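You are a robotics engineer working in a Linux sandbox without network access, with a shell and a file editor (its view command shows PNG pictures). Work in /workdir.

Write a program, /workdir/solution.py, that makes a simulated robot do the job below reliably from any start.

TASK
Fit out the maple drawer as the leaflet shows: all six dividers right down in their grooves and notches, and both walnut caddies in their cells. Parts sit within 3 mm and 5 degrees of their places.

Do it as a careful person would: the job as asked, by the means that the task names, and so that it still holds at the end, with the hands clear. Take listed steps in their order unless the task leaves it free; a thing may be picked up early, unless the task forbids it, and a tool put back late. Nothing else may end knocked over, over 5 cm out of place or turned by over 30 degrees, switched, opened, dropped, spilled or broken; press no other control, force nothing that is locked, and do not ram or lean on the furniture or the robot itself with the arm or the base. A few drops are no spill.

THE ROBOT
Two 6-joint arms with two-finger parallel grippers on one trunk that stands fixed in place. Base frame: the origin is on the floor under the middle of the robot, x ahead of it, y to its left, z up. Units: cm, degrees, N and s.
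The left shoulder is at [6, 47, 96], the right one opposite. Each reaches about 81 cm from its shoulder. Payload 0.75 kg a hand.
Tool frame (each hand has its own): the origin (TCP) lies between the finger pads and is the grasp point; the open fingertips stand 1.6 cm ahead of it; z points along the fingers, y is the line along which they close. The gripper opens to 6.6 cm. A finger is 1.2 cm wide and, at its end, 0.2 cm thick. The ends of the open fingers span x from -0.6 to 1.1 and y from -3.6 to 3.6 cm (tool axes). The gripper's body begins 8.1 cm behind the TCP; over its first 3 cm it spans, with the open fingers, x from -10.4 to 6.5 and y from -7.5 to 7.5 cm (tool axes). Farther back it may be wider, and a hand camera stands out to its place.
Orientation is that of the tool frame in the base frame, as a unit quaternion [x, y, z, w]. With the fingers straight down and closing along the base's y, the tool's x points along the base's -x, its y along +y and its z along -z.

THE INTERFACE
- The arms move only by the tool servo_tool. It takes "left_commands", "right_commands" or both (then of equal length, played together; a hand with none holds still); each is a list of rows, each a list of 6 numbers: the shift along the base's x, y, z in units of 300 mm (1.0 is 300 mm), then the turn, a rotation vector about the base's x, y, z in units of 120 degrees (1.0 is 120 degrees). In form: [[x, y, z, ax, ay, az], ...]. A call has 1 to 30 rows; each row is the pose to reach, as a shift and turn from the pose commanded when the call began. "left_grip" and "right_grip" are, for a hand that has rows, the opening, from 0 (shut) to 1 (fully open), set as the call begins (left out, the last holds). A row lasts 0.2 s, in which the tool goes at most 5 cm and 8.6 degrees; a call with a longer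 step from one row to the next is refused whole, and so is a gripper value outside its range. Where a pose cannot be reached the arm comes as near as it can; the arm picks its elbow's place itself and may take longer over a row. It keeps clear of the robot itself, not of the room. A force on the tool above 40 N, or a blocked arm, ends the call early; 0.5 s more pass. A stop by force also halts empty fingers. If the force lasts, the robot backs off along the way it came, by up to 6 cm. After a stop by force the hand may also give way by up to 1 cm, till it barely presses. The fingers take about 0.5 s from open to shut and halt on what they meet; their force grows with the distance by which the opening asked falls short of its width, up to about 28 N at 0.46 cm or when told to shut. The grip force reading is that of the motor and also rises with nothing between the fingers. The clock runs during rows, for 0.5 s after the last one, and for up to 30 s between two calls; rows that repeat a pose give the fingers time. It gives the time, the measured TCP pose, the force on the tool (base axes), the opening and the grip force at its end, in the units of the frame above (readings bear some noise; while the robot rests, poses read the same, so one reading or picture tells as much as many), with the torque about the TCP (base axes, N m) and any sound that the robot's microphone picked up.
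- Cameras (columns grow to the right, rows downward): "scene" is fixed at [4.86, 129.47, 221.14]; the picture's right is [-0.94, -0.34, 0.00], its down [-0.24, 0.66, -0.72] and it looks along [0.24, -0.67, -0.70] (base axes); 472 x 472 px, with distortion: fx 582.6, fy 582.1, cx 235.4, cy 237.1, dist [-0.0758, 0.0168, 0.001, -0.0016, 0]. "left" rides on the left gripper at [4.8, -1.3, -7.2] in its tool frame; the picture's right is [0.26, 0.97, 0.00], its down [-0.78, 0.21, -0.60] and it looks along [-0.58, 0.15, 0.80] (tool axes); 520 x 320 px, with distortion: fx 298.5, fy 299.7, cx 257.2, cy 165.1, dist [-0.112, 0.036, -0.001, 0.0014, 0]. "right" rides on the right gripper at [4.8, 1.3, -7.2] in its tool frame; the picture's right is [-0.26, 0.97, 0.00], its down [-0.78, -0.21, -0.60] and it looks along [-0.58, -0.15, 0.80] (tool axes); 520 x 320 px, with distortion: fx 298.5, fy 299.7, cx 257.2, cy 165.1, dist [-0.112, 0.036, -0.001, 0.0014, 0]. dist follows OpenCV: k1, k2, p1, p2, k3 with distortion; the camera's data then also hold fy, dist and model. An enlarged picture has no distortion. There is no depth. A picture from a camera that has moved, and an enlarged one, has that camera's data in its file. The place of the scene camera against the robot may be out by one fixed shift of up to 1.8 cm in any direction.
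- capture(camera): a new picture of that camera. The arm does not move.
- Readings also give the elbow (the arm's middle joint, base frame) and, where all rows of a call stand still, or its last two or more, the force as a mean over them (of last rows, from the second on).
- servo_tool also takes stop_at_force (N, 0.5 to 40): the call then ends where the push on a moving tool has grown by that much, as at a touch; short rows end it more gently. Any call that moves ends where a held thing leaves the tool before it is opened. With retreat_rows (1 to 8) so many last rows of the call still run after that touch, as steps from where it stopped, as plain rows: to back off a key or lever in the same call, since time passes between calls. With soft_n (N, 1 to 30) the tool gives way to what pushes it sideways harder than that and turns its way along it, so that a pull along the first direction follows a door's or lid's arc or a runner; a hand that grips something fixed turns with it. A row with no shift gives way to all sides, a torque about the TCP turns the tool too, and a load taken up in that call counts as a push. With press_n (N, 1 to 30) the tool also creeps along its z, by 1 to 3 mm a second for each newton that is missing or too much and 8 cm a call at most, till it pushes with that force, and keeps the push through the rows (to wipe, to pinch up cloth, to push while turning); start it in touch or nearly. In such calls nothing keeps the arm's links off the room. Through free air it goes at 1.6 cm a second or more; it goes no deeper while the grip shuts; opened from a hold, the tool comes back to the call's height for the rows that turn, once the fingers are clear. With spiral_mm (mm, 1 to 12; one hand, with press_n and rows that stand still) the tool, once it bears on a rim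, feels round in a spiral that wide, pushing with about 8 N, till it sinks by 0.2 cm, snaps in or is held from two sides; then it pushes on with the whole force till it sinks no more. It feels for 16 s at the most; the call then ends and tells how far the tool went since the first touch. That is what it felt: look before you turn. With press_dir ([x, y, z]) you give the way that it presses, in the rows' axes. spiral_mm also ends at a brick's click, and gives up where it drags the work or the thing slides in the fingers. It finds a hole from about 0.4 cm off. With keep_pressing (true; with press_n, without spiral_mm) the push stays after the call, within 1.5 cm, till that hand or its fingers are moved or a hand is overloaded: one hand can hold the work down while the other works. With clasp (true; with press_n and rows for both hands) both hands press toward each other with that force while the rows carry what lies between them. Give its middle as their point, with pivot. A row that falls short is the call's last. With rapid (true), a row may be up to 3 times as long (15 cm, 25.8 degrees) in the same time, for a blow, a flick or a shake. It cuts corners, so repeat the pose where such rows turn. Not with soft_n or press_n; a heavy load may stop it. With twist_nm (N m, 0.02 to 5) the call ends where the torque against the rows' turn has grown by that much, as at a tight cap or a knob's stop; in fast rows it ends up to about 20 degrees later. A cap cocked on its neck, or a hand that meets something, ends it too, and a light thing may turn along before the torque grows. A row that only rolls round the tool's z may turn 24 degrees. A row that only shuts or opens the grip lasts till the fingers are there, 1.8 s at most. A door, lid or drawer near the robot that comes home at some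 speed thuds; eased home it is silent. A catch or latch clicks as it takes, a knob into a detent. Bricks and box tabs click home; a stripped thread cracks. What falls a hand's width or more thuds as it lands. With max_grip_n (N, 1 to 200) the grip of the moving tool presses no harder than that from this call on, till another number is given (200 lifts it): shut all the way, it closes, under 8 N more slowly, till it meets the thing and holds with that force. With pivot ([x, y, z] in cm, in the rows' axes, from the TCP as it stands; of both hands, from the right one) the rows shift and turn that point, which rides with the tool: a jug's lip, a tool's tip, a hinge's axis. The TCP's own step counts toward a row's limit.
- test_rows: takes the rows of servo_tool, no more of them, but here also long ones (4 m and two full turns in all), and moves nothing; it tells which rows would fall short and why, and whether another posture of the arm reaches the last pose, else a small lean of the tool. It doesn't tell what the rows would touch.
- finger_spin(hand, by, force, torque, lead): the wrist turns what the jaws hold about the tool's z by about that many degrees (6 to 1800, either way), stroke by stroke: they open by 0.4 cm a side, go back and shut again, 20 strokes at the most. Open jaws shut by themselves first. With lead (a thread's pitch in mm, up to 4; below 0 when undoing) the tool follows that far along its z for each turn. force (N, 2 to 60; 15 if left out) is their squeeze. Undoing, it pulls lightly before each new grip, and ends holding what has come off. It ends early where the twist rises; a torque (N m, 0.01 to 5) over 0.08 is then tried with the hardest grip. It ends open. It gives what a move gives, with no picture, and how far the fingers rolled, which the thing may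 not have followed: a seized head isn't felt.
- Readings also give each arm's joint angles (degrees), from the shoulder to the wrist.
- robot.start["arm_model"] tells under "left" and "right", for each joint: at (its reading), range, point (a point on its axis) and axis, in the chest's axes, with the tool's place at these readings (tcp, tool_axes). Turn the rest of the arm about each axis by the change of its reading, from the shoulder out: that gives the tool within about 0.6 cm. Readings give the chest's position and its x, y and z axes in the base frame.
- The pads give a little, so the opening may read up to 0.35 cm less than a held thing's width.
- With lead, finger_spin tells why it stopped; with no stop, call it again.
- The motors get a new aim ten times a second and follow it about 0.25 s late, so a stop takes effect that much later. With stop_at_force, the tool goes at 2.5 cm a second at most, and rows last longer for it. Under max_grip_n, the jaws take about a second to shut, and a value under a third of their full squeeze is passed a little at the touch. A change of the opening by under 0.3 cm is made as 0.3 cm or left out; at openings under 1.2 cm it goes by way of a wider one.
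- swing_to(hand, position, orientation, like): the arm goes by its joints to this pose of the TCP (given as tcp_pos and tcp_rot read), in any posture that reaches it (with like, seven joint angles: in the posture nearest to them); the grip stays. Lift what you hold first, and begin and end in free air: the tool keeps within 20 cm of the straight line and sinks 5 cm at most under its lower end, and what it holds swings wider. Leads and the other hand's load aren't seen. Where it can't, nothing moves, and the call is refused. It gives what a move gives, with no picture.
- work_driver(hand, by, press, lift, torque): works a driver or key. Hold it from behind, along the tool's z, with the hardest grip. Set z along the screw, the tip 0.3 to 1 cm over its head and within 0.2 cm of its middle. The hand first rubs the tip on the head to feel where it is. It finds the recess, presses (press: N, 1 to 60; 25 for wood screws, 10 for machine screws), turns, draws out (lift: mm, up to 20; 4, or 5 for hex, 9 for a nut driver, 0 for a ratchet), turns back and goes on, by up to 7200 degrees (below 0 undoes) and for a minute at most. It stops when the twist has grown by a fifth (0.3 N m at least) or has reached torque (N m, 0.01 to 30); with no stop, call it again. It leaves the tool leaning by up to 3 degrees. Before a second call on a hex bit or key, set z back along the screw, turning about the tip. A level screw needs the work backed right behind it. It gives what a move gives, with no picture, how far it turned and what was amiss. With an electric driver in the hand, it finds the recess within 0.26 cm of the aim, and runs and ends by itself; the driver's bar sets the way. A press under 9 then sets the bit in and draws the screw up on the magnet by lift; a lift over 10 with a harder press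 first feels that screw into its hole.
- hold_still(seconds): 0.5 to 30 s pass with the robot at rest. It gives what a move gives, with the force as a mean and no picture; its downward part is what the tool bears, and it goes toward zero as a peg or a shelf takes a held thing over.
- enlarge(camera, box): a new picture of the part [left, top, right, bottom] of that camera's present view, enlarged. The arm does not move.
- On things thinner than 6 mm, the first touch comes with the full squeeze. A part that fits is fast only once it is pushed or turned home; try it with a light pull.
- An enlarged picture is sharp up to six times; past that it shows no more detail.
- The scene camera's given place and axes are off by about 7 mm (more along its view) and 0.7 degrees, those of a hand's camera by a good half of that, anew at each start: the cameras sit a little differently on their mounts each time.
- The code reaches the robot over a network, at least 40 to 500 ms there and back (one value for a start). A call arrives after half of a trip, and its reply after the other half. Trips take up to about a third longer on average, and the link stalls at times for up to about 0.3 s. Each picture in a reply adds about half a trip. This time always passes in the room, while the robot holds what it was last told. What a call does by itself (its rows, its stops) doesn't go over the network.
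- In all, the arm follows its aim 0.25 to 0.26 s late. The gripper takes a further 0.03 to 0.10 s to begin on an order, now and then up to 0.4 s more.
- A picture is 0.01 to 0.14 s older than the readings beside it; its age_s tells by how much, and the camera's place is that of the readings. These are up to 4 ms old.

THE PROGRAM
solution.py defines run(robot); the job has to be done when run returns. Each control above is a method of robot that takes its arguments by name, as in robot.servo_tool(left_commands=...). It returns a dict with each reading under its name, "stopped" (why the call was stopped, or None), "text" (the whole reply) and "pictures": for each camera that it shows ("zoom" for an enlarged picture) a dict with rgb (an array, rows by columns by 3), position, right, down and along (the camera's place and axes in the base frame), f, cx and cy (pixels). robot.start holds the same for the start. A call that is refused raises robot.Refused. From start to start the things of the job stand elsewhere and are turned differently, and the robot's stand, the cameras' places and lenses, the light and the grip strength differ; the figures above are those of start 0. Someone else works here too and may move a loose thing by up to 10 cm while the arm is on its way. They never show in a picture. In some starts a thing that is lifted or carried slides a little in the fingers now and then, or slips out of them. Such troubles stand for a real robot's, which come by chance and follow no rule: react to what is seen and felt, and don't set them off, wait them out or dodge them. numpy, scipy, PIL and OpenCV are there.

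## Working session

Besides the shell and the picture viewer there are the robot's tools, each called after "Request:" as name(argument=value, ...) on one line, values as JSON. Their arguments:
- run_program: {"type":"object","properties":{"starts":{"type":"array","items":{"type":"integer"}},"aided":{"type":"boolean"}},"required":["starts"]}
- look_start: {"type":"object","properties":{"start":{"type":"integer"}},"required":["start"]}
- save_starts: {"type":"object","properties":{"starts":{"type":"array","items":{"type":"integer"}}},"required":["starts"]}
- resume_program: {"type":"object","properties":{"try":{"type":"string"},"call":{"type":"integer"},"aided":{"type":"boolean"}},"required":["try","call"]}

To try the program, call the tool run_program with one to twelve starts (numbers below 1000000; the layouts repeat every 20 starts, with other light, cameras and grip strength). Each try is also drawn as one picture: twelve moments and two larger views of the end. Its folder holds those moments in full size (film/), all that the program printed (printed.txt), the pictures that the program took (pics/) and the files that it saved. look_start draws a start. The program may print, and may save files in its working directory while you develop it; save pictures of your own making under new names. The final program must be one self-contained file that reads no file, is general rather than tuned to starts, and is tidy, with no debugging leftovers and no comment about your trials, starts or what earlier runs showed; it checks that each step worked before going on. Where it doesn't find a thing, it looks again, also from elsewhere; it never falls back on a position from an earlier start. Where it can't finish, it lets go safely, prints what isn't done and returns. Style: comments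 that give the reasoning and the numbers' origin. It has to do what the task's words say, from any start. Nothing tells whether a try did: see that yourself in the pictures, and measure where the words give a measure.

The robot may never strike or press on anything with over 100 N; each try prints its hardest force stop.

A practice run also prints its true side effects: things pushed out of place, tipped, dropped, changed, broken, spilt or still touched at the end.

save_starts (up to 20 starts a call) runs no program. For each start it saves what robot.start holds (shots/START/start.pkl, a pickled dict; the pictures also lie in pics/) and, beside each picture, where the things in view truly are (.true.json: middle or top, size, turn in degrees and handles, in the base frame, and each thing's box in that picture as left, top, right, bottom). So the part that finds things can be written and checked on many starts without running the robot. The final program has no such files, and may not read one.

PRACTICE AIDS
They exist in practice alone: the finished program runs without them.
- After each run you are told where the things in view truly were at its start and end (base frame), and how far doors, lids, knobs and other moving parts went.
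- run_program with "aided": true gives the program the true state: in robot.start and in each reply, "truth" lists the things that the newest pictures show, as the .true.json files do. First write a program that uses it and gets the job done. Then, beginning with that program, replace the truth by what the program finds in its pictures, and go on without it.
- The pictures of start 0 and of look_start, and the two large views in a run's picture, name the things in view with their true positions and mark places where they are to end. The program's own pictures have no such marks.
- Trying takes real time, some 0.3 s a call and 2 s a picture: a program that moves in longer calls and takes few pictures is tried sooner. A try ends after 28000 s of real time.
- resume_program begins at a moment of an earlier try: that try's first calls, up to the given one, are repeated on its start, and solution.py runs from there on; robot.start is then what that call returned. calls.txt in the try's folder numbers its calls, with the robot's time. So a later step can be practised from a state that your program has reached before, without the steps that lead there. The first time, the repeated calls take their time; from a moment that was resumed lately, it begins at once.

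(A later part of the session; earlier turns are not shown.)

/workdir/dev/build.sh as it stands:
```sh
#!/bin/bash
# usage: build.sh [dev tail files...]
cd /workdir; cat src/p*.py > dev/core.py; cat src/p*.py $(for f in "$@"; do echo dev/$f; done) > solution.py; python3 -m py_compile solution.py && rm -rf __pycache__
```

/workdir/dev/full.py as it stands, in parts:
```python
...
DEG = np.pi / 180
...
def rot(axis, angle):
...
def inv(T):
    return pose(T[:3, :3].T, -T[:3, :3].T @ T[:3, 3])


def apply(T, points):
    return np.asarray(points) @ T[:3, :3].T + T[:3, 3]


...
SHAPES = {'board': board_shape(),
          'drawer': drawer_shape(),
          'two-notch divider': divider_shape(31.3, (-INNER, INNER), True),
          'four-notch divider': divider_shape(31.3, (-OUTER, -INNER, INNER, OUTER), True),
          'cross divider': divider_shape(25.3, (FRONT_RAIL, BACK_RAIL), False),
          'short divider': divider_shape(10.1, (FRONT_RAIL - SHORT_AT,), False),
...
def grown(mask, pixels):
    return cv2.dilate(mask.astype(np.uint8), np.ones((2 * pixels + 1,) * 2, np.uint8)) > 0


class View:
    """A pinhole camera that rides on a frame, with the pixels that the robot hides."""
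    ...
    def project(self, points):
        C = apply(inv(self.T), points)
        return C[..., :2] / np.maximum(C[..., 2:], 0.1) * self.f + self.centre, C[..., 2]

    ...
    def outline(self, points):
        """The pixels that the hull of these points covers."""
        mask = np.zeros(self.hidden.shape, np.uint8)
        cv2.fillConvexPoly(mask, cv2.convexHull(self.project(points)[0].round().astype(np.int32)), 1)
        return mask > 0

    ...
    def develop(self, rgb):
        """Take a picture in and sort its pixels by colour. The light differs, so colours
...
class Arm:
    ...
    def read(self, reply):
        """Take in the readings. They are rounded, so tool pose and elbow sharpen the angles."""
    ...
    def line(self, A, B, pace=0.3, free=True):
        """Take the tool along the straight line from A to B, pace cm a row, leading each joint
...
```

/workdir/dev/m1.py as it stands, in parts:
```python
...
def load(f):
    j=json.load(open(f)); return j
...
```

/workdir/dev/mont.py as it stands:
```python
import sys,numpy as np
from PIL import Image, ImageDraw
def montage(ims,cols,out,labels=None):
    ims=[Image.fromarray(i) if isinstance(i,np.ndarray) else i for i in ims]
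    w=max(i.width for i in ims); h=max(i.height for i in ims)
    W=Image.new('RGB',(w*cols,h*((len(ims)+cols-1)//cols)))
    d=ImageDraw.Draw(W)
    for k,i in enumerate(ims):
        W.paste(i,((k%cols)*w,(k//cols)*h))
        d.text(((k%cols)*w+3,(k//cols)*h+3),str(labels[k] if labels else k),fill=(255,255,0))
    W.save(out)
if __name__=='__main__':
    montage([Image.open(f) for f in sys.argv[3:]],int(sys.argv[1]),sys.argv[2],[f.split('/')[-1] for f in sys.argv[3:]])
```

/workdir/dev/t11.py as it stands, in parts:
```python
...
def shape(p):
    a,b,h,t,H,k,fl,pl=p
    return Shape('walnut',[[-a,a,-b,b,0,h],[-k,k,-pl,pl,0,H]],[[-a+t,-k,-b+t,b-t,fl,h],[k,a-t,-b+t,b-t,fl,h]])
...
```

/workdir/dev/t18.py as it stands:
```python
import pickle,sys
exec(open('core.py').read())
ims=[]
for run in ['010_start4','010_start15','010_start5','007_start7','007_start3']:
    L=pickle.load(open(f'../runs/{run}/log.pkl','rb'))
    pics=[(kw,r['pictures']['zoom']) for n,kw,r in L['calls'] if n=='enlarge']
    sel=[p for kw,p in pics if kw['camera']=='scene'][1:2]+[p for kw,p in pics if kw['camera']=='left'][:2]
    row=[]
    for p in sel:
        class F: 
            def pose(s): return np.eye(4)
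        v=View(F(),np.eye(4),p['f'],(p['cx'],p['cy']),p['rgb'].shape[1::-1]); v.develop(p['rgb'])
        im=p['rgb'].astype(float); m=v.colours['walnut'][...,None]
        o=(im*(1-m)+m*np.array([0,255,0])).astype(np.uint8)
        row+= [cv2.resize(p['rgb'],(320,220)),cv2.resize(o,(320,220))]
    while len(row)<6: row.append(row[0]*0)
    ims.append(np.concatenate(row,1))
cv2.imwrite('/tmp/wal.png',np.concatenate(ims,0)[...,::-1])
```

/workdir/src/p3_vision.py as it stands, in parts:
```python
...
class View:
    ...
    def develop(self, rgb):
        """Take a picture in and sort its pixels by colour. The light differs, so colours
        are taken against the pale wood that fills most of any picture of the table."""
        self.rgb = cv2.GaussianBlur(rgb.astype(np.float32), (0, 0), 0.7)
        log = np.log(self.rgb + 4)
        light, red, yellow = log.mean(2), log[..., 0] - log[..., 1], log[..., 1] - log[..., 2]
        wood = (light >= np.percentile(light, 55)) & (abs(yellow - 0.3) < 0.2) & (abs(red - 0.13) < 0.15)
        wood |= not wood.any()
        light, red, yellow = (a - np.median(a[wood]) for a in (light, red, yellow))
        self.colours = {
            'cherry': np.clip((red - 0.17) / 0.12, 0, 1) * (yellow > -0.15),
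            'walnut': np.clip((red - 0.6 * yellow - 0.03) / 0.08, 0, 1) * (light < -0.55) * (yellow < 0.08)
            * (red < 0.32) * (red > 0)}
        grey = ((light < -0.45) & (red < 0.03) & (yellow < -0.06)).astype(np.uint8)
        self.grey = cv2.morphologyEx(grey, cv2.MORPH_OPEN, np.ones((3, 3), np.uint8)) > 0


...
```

```bash
cd /workdir/dev; cat > t20.py <<'E'
from t9 import *
S=pickle.load(open('/tmp/scenes.pkl','rb'))
class F:
    def pose(s): return np.eye(4)
def feats(rgb):
    rgb=cv2.GaussianBlur(rgb.astype(np.float32),(0,0),0.7); log=np.log(rgb+4)
    light, red, yellow = log.mean(2), log[..., 0] - log[..., 1], log[..., 1] - log[..., 2]
    wood = (light >= np.percentile(light, 55)) & (abs(yellow - 0.3) < 0.2) & (abs(red - 0.13) < 0.15)
    return np.stack([a-np.median(a[wood]) for a in (light,red,yellow)],2)
cls={k:[] for k in ('caddy','near','cherry')}; crops=[]
for s,(T,K,f,c,rgb) in S.items():
    th=json.load(open(f'../shots/{s}/pics/000_scene.true.json'))['things']
    tr=[t for t in th if t['name']=='maple drawer'][0]['centre']
    K0=pose(p=(tr[0],tr[1],75.2)); v=View(F(),K0@inv(K)@T,f,c,rgb.shape[1::-1]); ft=feats(rgb); v.develop(rgb)
    for t in th:
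        if 'caddy' in t['name']:
            P=pose(rot(Z,(t['yaw']-90)*DEG),np.array(t['centre'])-(0,0,2.8)); C=SHAPES['caddy'].corners*[1,1,4.6/5.6]
            m=v.outline(apply(P,C)); inner=~grown(~m,2); ring=grown(m,12)&~grown(m,3)
            cls['caddy'].append(ft[inner]); cls['near'].append(ft[ring])
            u=v.project(P[:3,3][None]+(0,0,2.5))[0][0].astype(int); pad=np.pad(rgb,((40,40),(40,40),(0,0)))
            crops.append(cv2.resize(pad[u[1]:u[1]+80,u[0]:u[0]+80],None,fx=2.4,fy=2.4))
            print(s,t['centre'],t['yaw'],t['tilt'],np.percentile(ft[inner],[10,50,90],axis=0).T.ravel())
        if 'four' in t['name']:
            P=pose(p=np.array(t['centre'])-(0,0,2.5)); m=v.outline(apply(P,SHAPES['four-notch divider'].corners)); cls['cherry'].append(ft[~grown(~m,1)])
    cls.setdefault('all',[]).append(ft.reshape(-1,3)[::7])
montage(crops,10,'/tmp/c.png')
def hist(a,i,j,ri,rj):
    H=np.histogram2d(a[:,j],a[:,i],bins=100,range=[rj,ri])[0]; H=np.log1p(H); H=(255*H/H.max()).astype(np.uint8)[::-1]
    im=cv2.applyColorMap(cv2.resize(H,(400,400),interpolation=cv2.INTER_NEAREST),cv2.COLORMAP_TURBO)[...,::-1].copy()
    for x in np.arange(-3,1.1,.5 if i==0 else .1): cv2.line(im,(int((x-ri[0])/(ri[1]-ri[0])*400),0),(int((x-ri[0])/(ri[1]-ri[0])*400),400),(255,255,255) if abs(x)<1e-6 else (90,90,90),1)
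    for y in np.arange(-1,1.1,.1): cv2.line(im,(0,400-int((y-rj[0])/(rj[1]-rj[0])*400)),(400,400-int((y-rj[0])/(rj[1]-rj[0])*400)),(255,255,255) if abs(y)<1e-6 else (90,90,90),1)
    return im
ims=[]
for ax in ((0,1,(-3,.5),(-.4,.7)),(0,2,(-3,.5),(-.7,.4)),(1,2,(-.4,.7),(-.7,.4))):
    for k in cls: ims.append(hist(np.concatenate(cls[k]),*ax))
montage(ims,4,'/tmp/h.png',list(cls)*3)
E
python3 t20.py | cut -c1-150
```

```text
0 [46.6, 38.0, 78.0] 57.0 0 [-1.94 -0.97 -0.74 -0.15  0.12  0.28 -0.24 -0.    0.21]
0 [62.0, 35.3, 78.0] -86.0 0 [-2.05 -1.14 -0.81  0.09  0.14  0.27 -0.04  0.06  0.16]
1 [33.3, 36.6, 78.0] 150.0 0 [-2.32 -1.4  -1.   -0.11  0.05  0.19 -0.21 -0.04  0.13]
1 [57.2, 36.0, 78.0] -149.0 0 [-2.05 -1.09 -0.84  0.09  0.17  0.26 -0.07  0.08  0.13]
2 [29.0, 50.1, 78.0] 70.0 0 [-2.   -1.43 -0.79  0.06  0.2   0.28 -0.1   0.1   0.17]
2 [41.0, 44.8, 78.0] 60.0 0 [-1.93 -1.41 -0.71  0.06  0.2   0.28 -0.12  0.06  0.18]
3 [30.7, 36.8, 78.0] -89.0 0 [-1.81 -1.07 -0.72  0.12  0.15  0.25 -0.04  0.07  0.11]
3 [51.2, 39.7, 78.0] 47.0 0 [-1.71 -1.03 -0.75  0.11  0.18  0.23 -0.03  0.1   0.12]
4 [39.0, 34.2, 78.0] -43.0 0 [-1.94 -1.08 -0.83 -0.16  0.14  0.26 -0.22  0.06  0.18]
4 [50.7, 34.8, 78.0] 121.0 0 [-1.87 -1.24 -0.86  0.1   0.16  0.26 -0.01  0.08  0.19]
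5 [29.6, 40.7, 78.0] 136.0 0 [-2.03 -1.17 -0.9   0.11  0.17  0.33 -0.01  0.11  0.21]
5 [48.1, 34.7, 78.0] -179.0 0 [-1.66 -1.09 -0.77  0.16  0.21  0.32  0.03  0.12  0.26]
6 [30.1, 49.4, 78.0] 45.0 0 [-1.9  -1.05 -0.84  0.13  0.19  0.29 -0.02  0.09  0.18]
6 [44.2, 54.5, 78.0] -80.0 0 [-1.91 -1.04 -0.77  0.11  0.17  0.29 -0.04  0.08  0.15]
7 [34.8, 53.2, 77.9] 75.0 14 [-1.45 -1.04 -0.62  0.04  0.08  0.19 -0.12 -0.06  0.06]
7 [49.5, 48.6, 78.0] 16.0 0 [-1.72 -1.3  -0.73  0.09  0.13  0.26 -0.05  0.05  0.15]
8 [30.3, 44.2, 78.0] -125.0 0 [-1.63 -1.07 -0.61  0.07  0.1   0.24 -0.09 -0.01  0.13]
8 [47.0, 39.8, 78.0] -5.0 0 [-1.72 -1.28 -0.73  0.09  0.13  0.26 -0.05  0.05  0.14]
9 [31.9, 41.4, 78.0] -105.0 0 [-2.31 -1.22 -0.84  0.08  0.2   0.42 -0.09  0.13  0.23]
9 [49.6, 39.9, 78.0] 95.0 0 [-1.84 -1.35 -1.03 -0.14  0.1   0.25 -0.23 -0.03  0.17]
10 [28.5, 47.3, 78.0] -74.0 0 [-1.77 -1.13 -0.63  0.09  0.12  0.26 -0.06  0.04  0.15]
10 [49.5, 42.6, 78.0] -117.0 0 [-1.77 -1.16 -0.88  0.12  0.18  0.25 -0.03  0.1   0.16]
11 [30.2, 33.9, 78.0] -71.0 0 [-2.13 -1.39 -0.87  0.11  0.17  0.28 -0.05  0.08  0.17]
11 [41.9, 33.4, 78.0] 142.0 0 [-1.97 -1.39 -0.84  0.09  0.18  0.27 -0.06  0.1   0.19]
12 [46.9, 44.1, 77.7] 120.0 11 [-2.1  -0.84 -0.49 -0.07  0.05  0.27 -0.19 -0.07  0.12]
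12 [58.2, 39.0, 78.0] -34.0 0 [-2.01 -1.27 -0.79  0.09  0.14  0.27 -0.05  0.09  0.18]
13 [31.0, 55.0, 78.0] 160.0 0 [-2.45 -1.25 -0.9   0.06  0.18  0.35 -0.07  0.1   0.16]
13 [50.4, 51.8, 78.0] 28.0 0 [-1.77 -1.03 -0.87  0.12  0.18  0.27 -0.02  0.09  0.13]
14 [32.7, 51.5, 78.0] -29.0 0 [-2.28 -1.3  -0.65 -0.03  0.19  0.25 -0.19  0.11  0.19]
14 [48.5, 45.2, 78.0] 22.0 0 [-1.57 -0.83 -0.67 -0.2  -0.19  0.17 -0.3  -0.28  0.11]
15 [31.5, 42.2, 78.0] 12.0 0 [-1.98 -1.39 -0.62  0.09  0.14  0.29 -0.    0.09  0.26]
15 [47.7, 34.7, 78.0] -18.0 0 [-2.01 -1.57 -0.93  0.11  0.22  0.31 -0.01  0.15  0.27]
16 [33.2, 43.5, 78.0] -86.0 0 [-1.87 -1.32 -0.83  0.02  0.18  0.24 -0.16  0.03  0.13]
16 [51.1, 40.4, 78.0] 100.0 0 [-2.07 -1.32 -0.86  0.08  0.19  0.31 -0.09  0.05  0.13]
17 [37.1, 57.4, 78.0] -34.0 0 [-1.72 -1.26 -0.68  0.07  0.12  0.23 -0.09 -0.    0.12]
17 [53.1, 52.4, 78.0] -96.0 0 [-1.81 -1.35 -0.93  0.11  0.17  0.26 -0.05  0.07  0.14]
18 [42.8, 35.7, 78.0] 60.0 0 [-1.78 -1.1  -0.69  0.1   0.13  0.26 -0.06  0.04  0.14]
18 [60.3, 40.0, 78.0] 38.0 0 [-1.89 -1.14 -0.78  0.11  0.17  0.27 -0.04  0.11  0.16]
19 [27.1, 44.0, 78.0] -94.0 0 [-1.99 -1.14 -0.8   0.08  0.15  0.32 -0.01  0.1   0.25]
19 [46.1, 46.4, 78.0] -105.0 0 [-1.96 -1.14 -0.91  0.1   0.16  0.29  0.01  0.13  0.24]
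```

View /tmp/h.png

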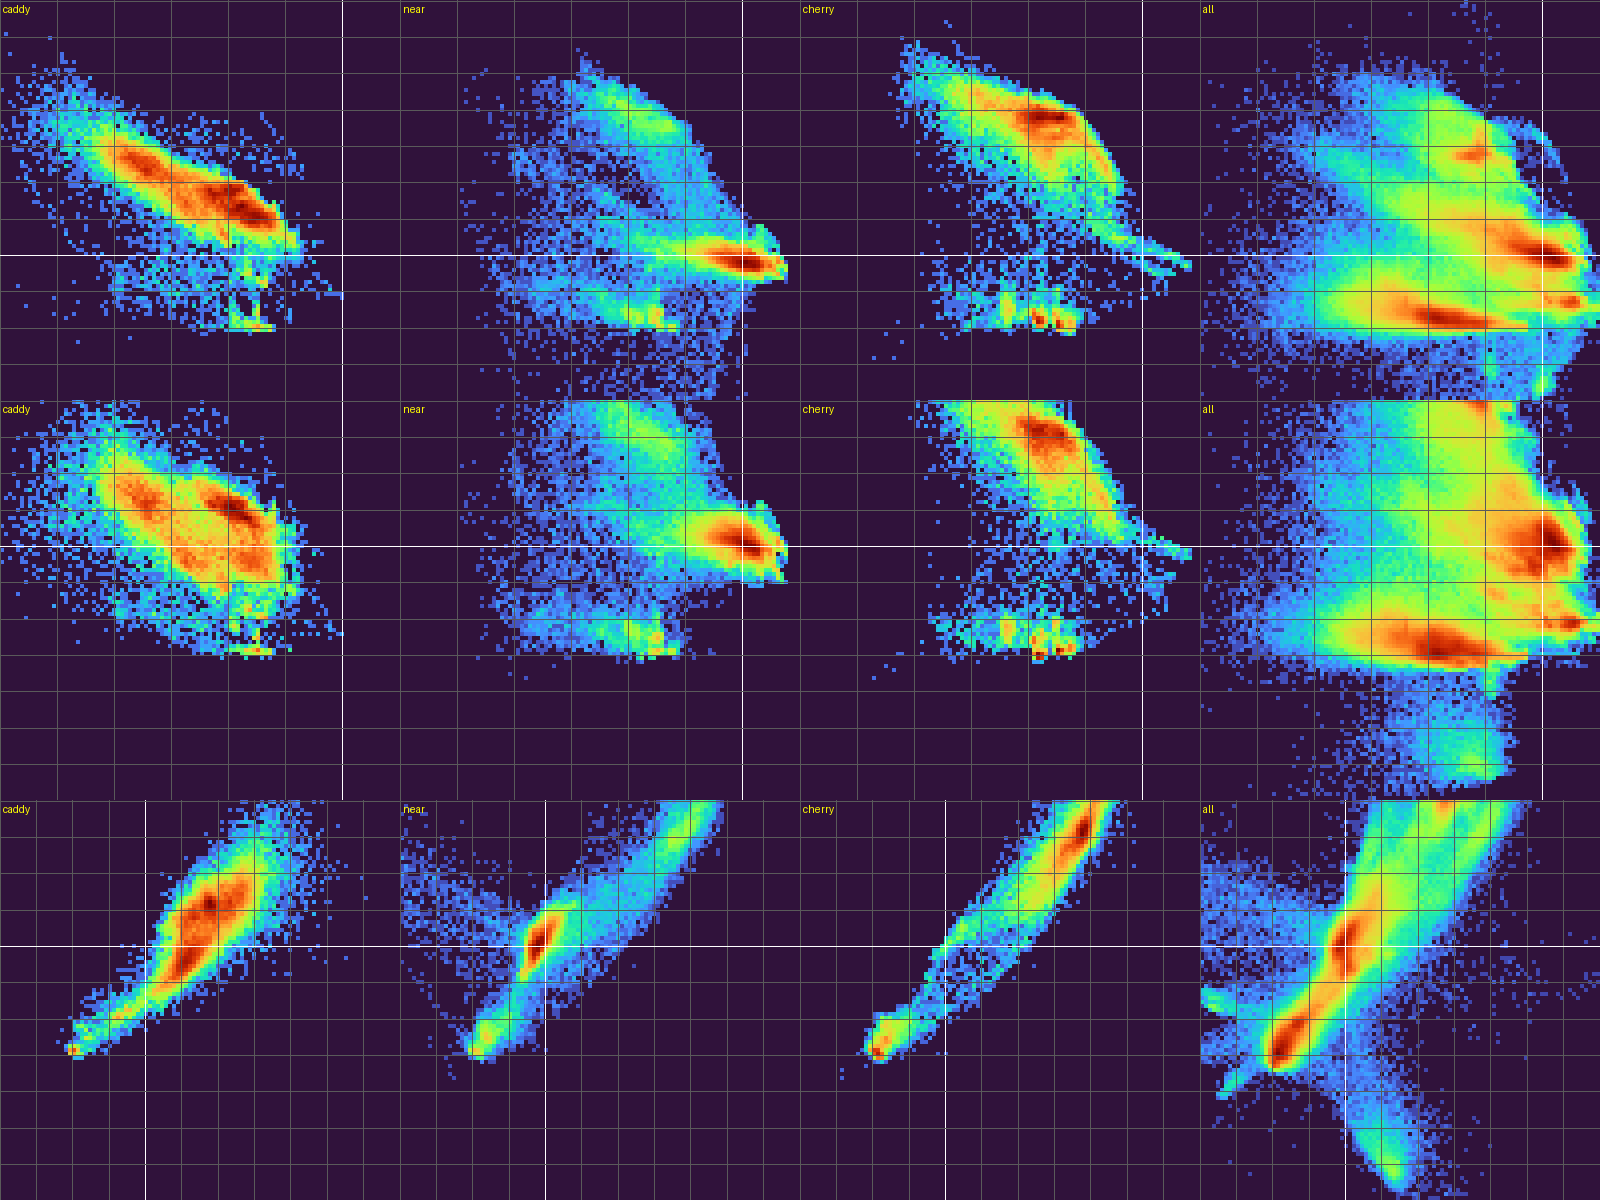

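View /tmp/c.png

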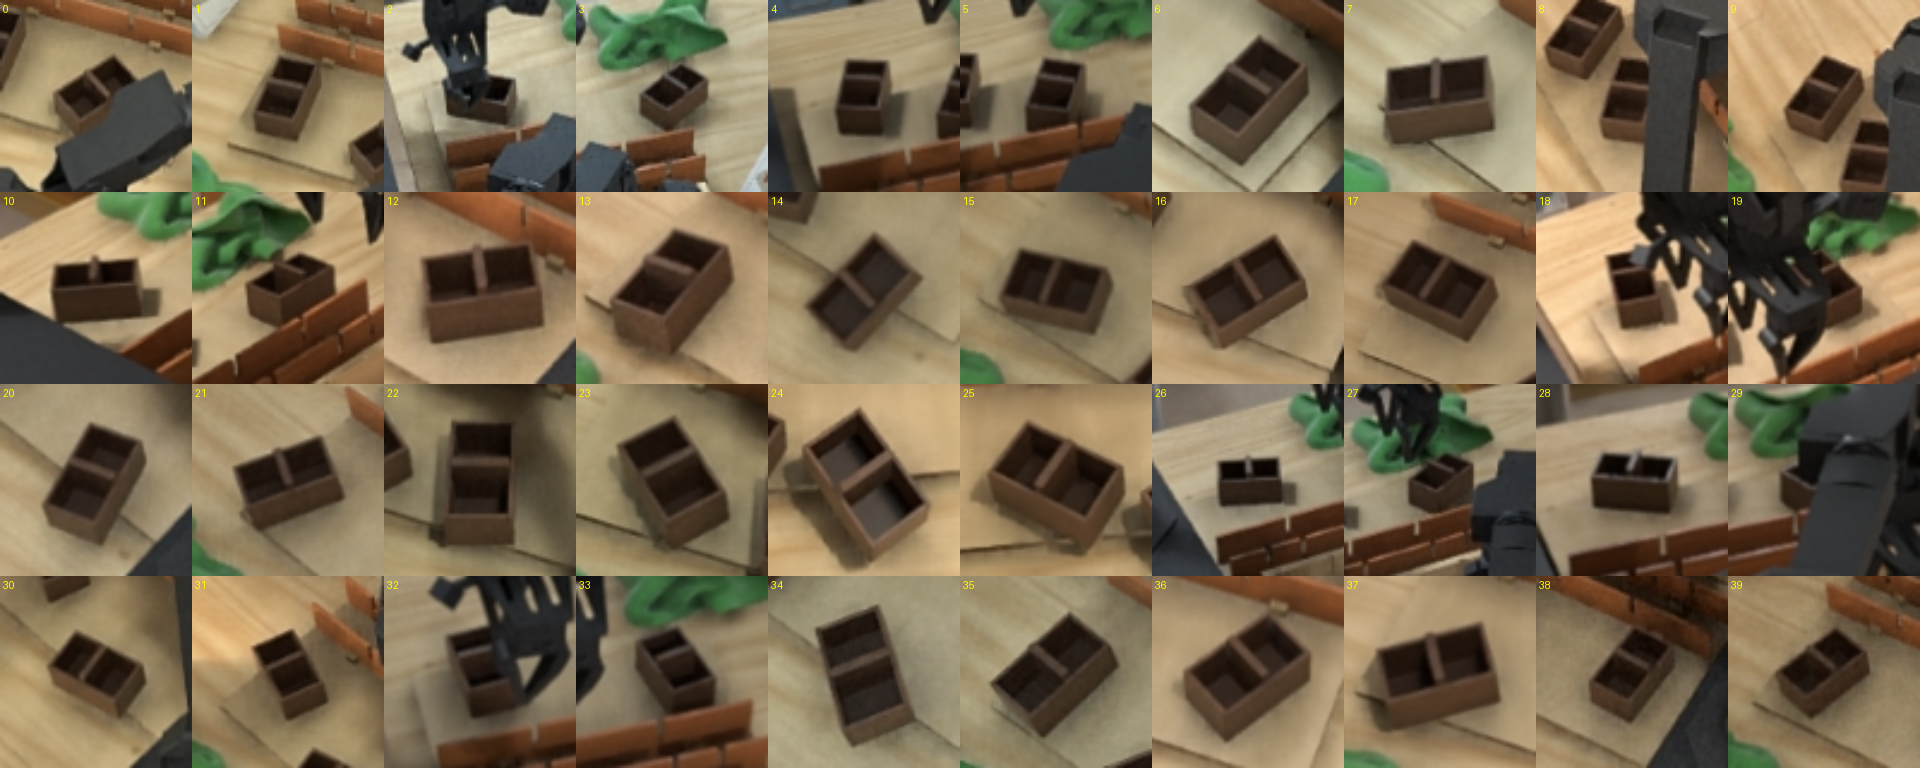

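```bash
cd /workdir; python3 - <<'E'
s=open('src/p3_vision.py').read()
a=s.index("        self.colours = {"); b=s.index("        grey = ((light")
s=s[:a]+"""        tint = red + 0.12 * light       # wood grows redder in the shade; this takes that out
        self.colours = {'cherry': np.clip((tint - 0.11) / 0.1, 0, 1) * (yellow > -0.15),
                        'walnut': np.clip((-0.45 - light) / 0.25, 0, 1) * (yellow > -0.2)
                        * np.clip((0.12 - abs(tint - 0.03)) / 0.04, 0, 1)}
"""+s[b:]
open('src/p3_vision.py','w').write(s)
E
cd dev; ./build.sh; sed -i "s/o=(im\*(1-m)+m\*np.array(\[0,255,0\])).astype(np.uint8)/o=(im*(1-m)+m*np.array([0,255,0])); m=v.colours['cherry'][...,None]; o=(o*(1-m)+m*np.array([255,0,255])).astype(np.uint8)/" t18.py; python3 t18.py
```

```text
(no output)
```

View /tmp/wal.png

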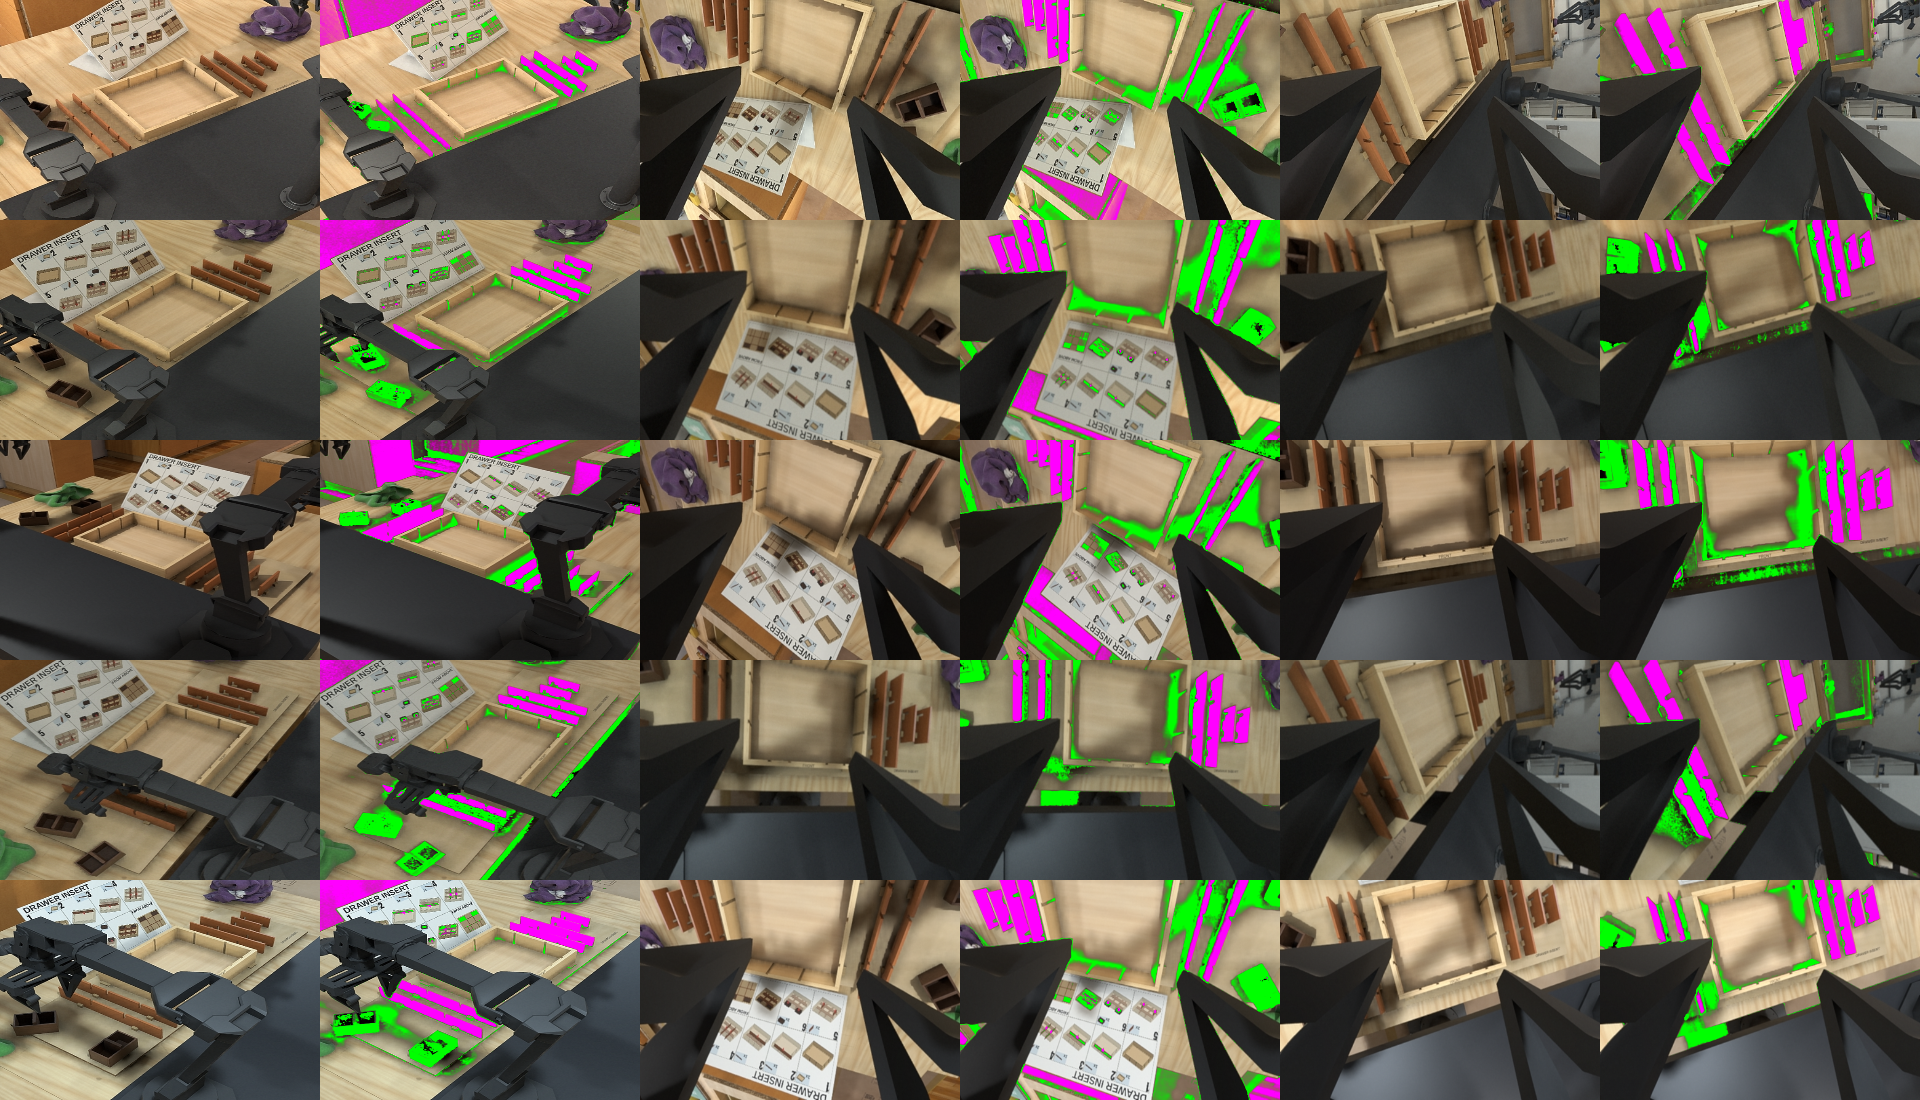

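```bash
cd /workdir; python3 - <<'E'
s=open('src/p3_vision.py').read()
a=s.index("        self.colours = {"); b=s.index("        grey = ((light")
s=s[:a]+"""        self.colours = {'cherry': np.clip((tint - 0.11) / 0.1, 0, 1) * (yellow > -0.15),
                        'walnut': np.clip(np.min([(-0.45 - light) / 0.25, (0.14 - abs(tint - 0.01)) / 0.04,
                                                  (red - yellow) / 0.04, (yellow + 0.25) / 0.05], 0), 0, 1)}
"""+s[b:]
open('src/p3_vision.py','w').write(s)
E
cd dev; ./build.sh; python3 t18.py
```

```text
(no output)
```

View /tmp/wal.png

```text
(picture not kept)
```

```bash
cd /workdir; grep -n "tint" src/p3_vision.py; cat dev/t15.py; cat runs/010_start4/calls.txt | head -20; python3 - <<'E'
import pickle
L=pickle.load(open('/workdir/runs/010_start4/log.pkl','rb'))
print(L['start'].keys())
for n,kw,r in L['calls'][5:9]:
    print(n,[k for k in r], r.get('text','')[:600])
print(L['calls'][-1][2].get('truth'))
E
```

```text
56:        tint = red + 0.12 * light       # wood grows redder in the shade; this takes that out
57:        self.colours = {'cherry': np.clip((tint - 0.11) / 0.1, 0, 1) * (yellow > -0.15),
58:                        'walnut': np.clip(np.min([(-0.45 - light) / 0.25, (0.14 - abs(tint - 0.01)) / 0.04,
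from t9 import *
import sys
for s in map(int,sys.argv[1:]):
    d=pickle.load(open(f'../shots/{s}/start.pkl','rb')); w=Planner(Fake(d))
    th=json.load(open(f'../shots/{s}/pics/000_scene.true.json'))['things']
    tr=[t for t in th if t['name']=='maple drawer'][0]['centre']; w.board.local=pose(p=(tr[0],tr[1],75.2))
    for c,t in zip(w.caddies,[t for t in th if t['name']=='walnut caddy']):
        c.local=pose(rot(Z,(t['yaw']+90)*DEG),(t['centre'][0]-tr[0],t['centre'][1]-tr[1],0)); w.known.append(c)
    q=rot(Z,np.pi/2); sym=lambda P:[P,P@HALF_TURN]
    G=[sym(pose(q,(BACK_RAIL,0,FLOOR))),sym(pose(q,(FRONT_RAIL,0,FLOOR))),[pose(p=(0,INNER,FLOOR))],[pose(p=(0,-INNER,FLOOR))],[pose(p=(SHORT_AT,OUTER,FLOOR))],[pose(p=(SHORT_AT,-OUTER,FLOOR))],sym(pose(p=(CELL[0],-CELL[1],FLOOR))),sym(pose(p=(*CELL,FLOOR)))]
    print('start',s,tr[:2])
    for part,goals in zip(w.dividers+w.caddies,G):
        for k in range(3):
            t=time.time(); cost,arm,g,to=w.plan(part,goals)
            if arm is None: print('   ',part.name,'NO PLAN'); part.local=goals[0]; break
            K=w.drawer.pose(); qs=[arm.angles_for(raised(K@P@g,h))/DEG for P,h in ((part.local,LIFT),(to,LIFT))]
            fin=any(to is x for x in goals)
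            print(f"    {part.name[:10]:10s} {cost:5.1f} {arm.name:5s} s {g[0,3]:5.1f} lean {np.arctan2(g[0,2],-g[2,2])/DEG:4.0f} camlow {g[2,0]<-.01:d} bend",[round(x[2]-arm.links.crank/DEG) for x in qs],'q4-6',qs[0][3:].round(),qs[1][3:].round(),'' if fin else f'STAND {to[:3,3]} {np.arctan2(to[1,0],to[0,0])/DEG:.0f}',f'{time.time()-t:.0f}s')
            part.local=to
            if fin: break
1 0.9 s swing_to
2 2.1 s swing_to
3 6.1 s servo_tool
4 9.7 s servo_tool
5 10.1 s enlarge
6 11.2 s enlarge
7 15.4 s servo_tool
8 15.8 s enlarge
9 21.5 s servo_tool
10 23.6 s servo_tool
11 24.1 s enlarge
12 29.3 s servo_tool
13 29.8 s enlarge
14 35.1 s servo_tool
15 37.7 s servo_tool
16 38.2 s enlarge
17 43.5 s servo_tool
18 45.6 s servo_tool
19 46.1 s enlarge
20 51.5 s servo_tool
dict_keys(['stopped', 'text', 'time_s', 'left_tcp_pos', 'left_tcp_rot', 'left_force', 'left_wrist_torque', 'left_opening', 'left_gripper_force', 'left_joint angles', 'left_elbow', 'right_tcp_pos', 'right_tcp_rot', 'right_force', 'right_wrist_torque', 'right_opening', 'right_gripper_force', 'right_joint angles', 'right_elbow', 'chest position', 'chest axes', 'truth', 'pictures', 'arm_model'])
enlarge ['stopped', 'text', '1.55 times; it has an f, cx and cy of its own', 'truth', 'pictures'] 1.55 times; it has an f, cx and cy of its own
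servo_tool ['stopped', 'text', 'time_s', 'left_tcp_pos', 'left_tcp_rot', 'left_force', 'left_wrist_torque', 'left_opening', 'left_gripper_force', 'left_joint angles', 'left_elbow', 'right_tcp_pos', 'right_tcp_rot', 'right_force', 'right_wrist_torque', 'right_opening', 'right_gripper_force', 'right_joint angles', 'right_elbow', "left joints allow a turn about the tool's z of", 'chest position', 'chest axes', 'truth', 'pictures'] time_s: 15.4
left_tcp_pos: [25.9, 17.05, 119.42]
left_tcp_rot: [0.032, 0.974, -0.226, 0.011]
left_force: [-2.1, 1.8, -2.1]
left_wrist_torque: [0.02, -0.03, -0.04]
left_opening: 6.59
left_gripper_force: 0.0
left_joint angles: [46.8, -9.4, 0.0, 78.4, 17.4, 91.1, 46.4]
left_elbow: [6.69, 46.3, 126.6]
right_tcp_pos: [32.38, -46.98, 108.1]
right_tcp_rot: [-0.001, 1.0, 0.0, 0.0]
right_force: [1.6, -0.5, 1.1]
right_wrist_torque: [0.01, 0.01, -0.04]
right_opening: 6.59
right_gripper_force: 0.1
right_joint angles: [0.1, -17.9, 0.0, 104.7, 0.0, 93.3, -0.1]
right_elbow: [2.39, -46.99, 126.4]
left joints 
enlarge ['stopped', 'text', '0.92 times; it has an f, cx and cy of its own', 'truth', 'pictures'] 0.92 times; it has an f, cx and cy of its own
servo_tool ['stopped', 'text', 'time_s', 'left_tcp_pos', 'left_tcp_rot', 'left_force', 'left_wrist_torque', 'left_opening', 'left_gripper_force', 'left_joint angles', 'left_elbow', 'right_tcp_pos', 'right_tcp_rot', 'right_force', 'right_wrist_torque', 'right_opening', 'right_gripper_force', 'right_joint angles', 'right_elbow', "left joints allow a turn about the tool's z of", 'chest position', 'chest axes', 'truth', 'pictures'] time_s: 21.5
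left_tcp_pos: [39.26, 29.77, 106.7]
left_tcp_rot: [0.802, -0.381, 0.231, 0.399]
left_force: [0.7, -0.2, 1.8]
left_wrist_torque: [0.04, -0.03, -0.05]
left_opening: 6.59
left_gripper_force: 0.0
left_joint angles: [1.7, -5.4, 0.0, 111.4, 57.1, 75.9, 114.7]
left_elbow: [9.11, 46.9, 126.39]
right_tcp_pos: [32.33, -47.0, 108.07]
right_tcp_rot: [-0.001, 1.0, 0.0, 0.0]
right_force: [0.4, 0.9, 0.3]
right_wrist_torque: [0.01, -0.02, -0.03]
right_opening: 6.59
right_gripper_force: 0.0
right_joint angles: [0.0, -18.0, 0.0, 104.8, 0.0, 93.3, -0.1]
right_elbow: [2.39, -46.99, 126.4]
left joints
[{'name': 'four-notch divider', 'centre': [33.6, -2.0, 83.7], 'size': [31.3, 0.6, 5.0], 'yaw': -90.0, 'tilt': 2, 'foot_top_z': [80.8, 86.7]}, {'name': 'long two-notch divider', 'centre': [36.5, 26.5, 77.7], 'size': [31.3, 0.6, 5.0], 'yaw': 0.0, 'tilt': 0, 'foot_top_z': [75.2, 80.2]}, {'name': 'cross divider', 'centre': [36.5, -24.0, 77.7], 'size': [25.3, 0.6, 5.0], 'yaw': 0.0, 'tilt': 0, 'foot_top_z': [75.2, 80.2]}, {'name': 'short divider', 'centre': [36.5, -35.0, 77.7], 'size': [10.1, 0.6, 5.0], 'yaw': 0.0, 'tilt': 0, 'foot_top_z': [75.2, 80.2]}, {'name': 'walnut caddy', 'centre': [39.0, 34.2, 78.0], 'size': [9.3, 5.6, 5.6], 'yaw': -43.0, 'tilt': 0, 'foot_top_z': [75.2, 80.8]}, {'name': 'cross divider', 'centre': [36.5, -29.5, 77.7], 'size': [25.3, 0.6, 5.0], 'yaw': 0.0, 'tilt': 0, 'foot_top_z': [75.2, 80.2]}, {'name': 'short divider', 'centre': [36.5, -40.5, 77.7], 'size': [10.1, 0.6, 5.0], 'yaw': 0.0, 'tilt': 0, 'foot_top_z': [75.2, 80.2]}, {'name': 'walnut caddy', 'centre': [50.7, 34.8, 78.0], 'size': [9.3, 5.6, 5.6], 'yaw': 121.0, 'tilt': 0, 'foot_top_z': [75.2, 80.8]}, {'name': 'maple drawer', 'centre': [36.5, -1.5, 78.4], 'size': [33.0, 27.0, 6.4], 'yaw': -90.0, 'tilt': 0, 'foot_top_z':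 [75.2, 81.6]}, {'name': 'drawer kit board', 'centre': [36.5, -1.5, 75.2], 'size': [88.0, 32.0, 2.4], 'yaw': -90.0, 'tilt': 0, 'foot_top_z': [74.0, 76.4]}, {'name': 'drawer leaflet', 'centre': [71.3, -11.5, 87.3], 'size': [42.0, 19.3, 26.5], 'yaw': -69.0, 'tilt': 0, 'foot_top_z': [74.0, 100.5]}]
```

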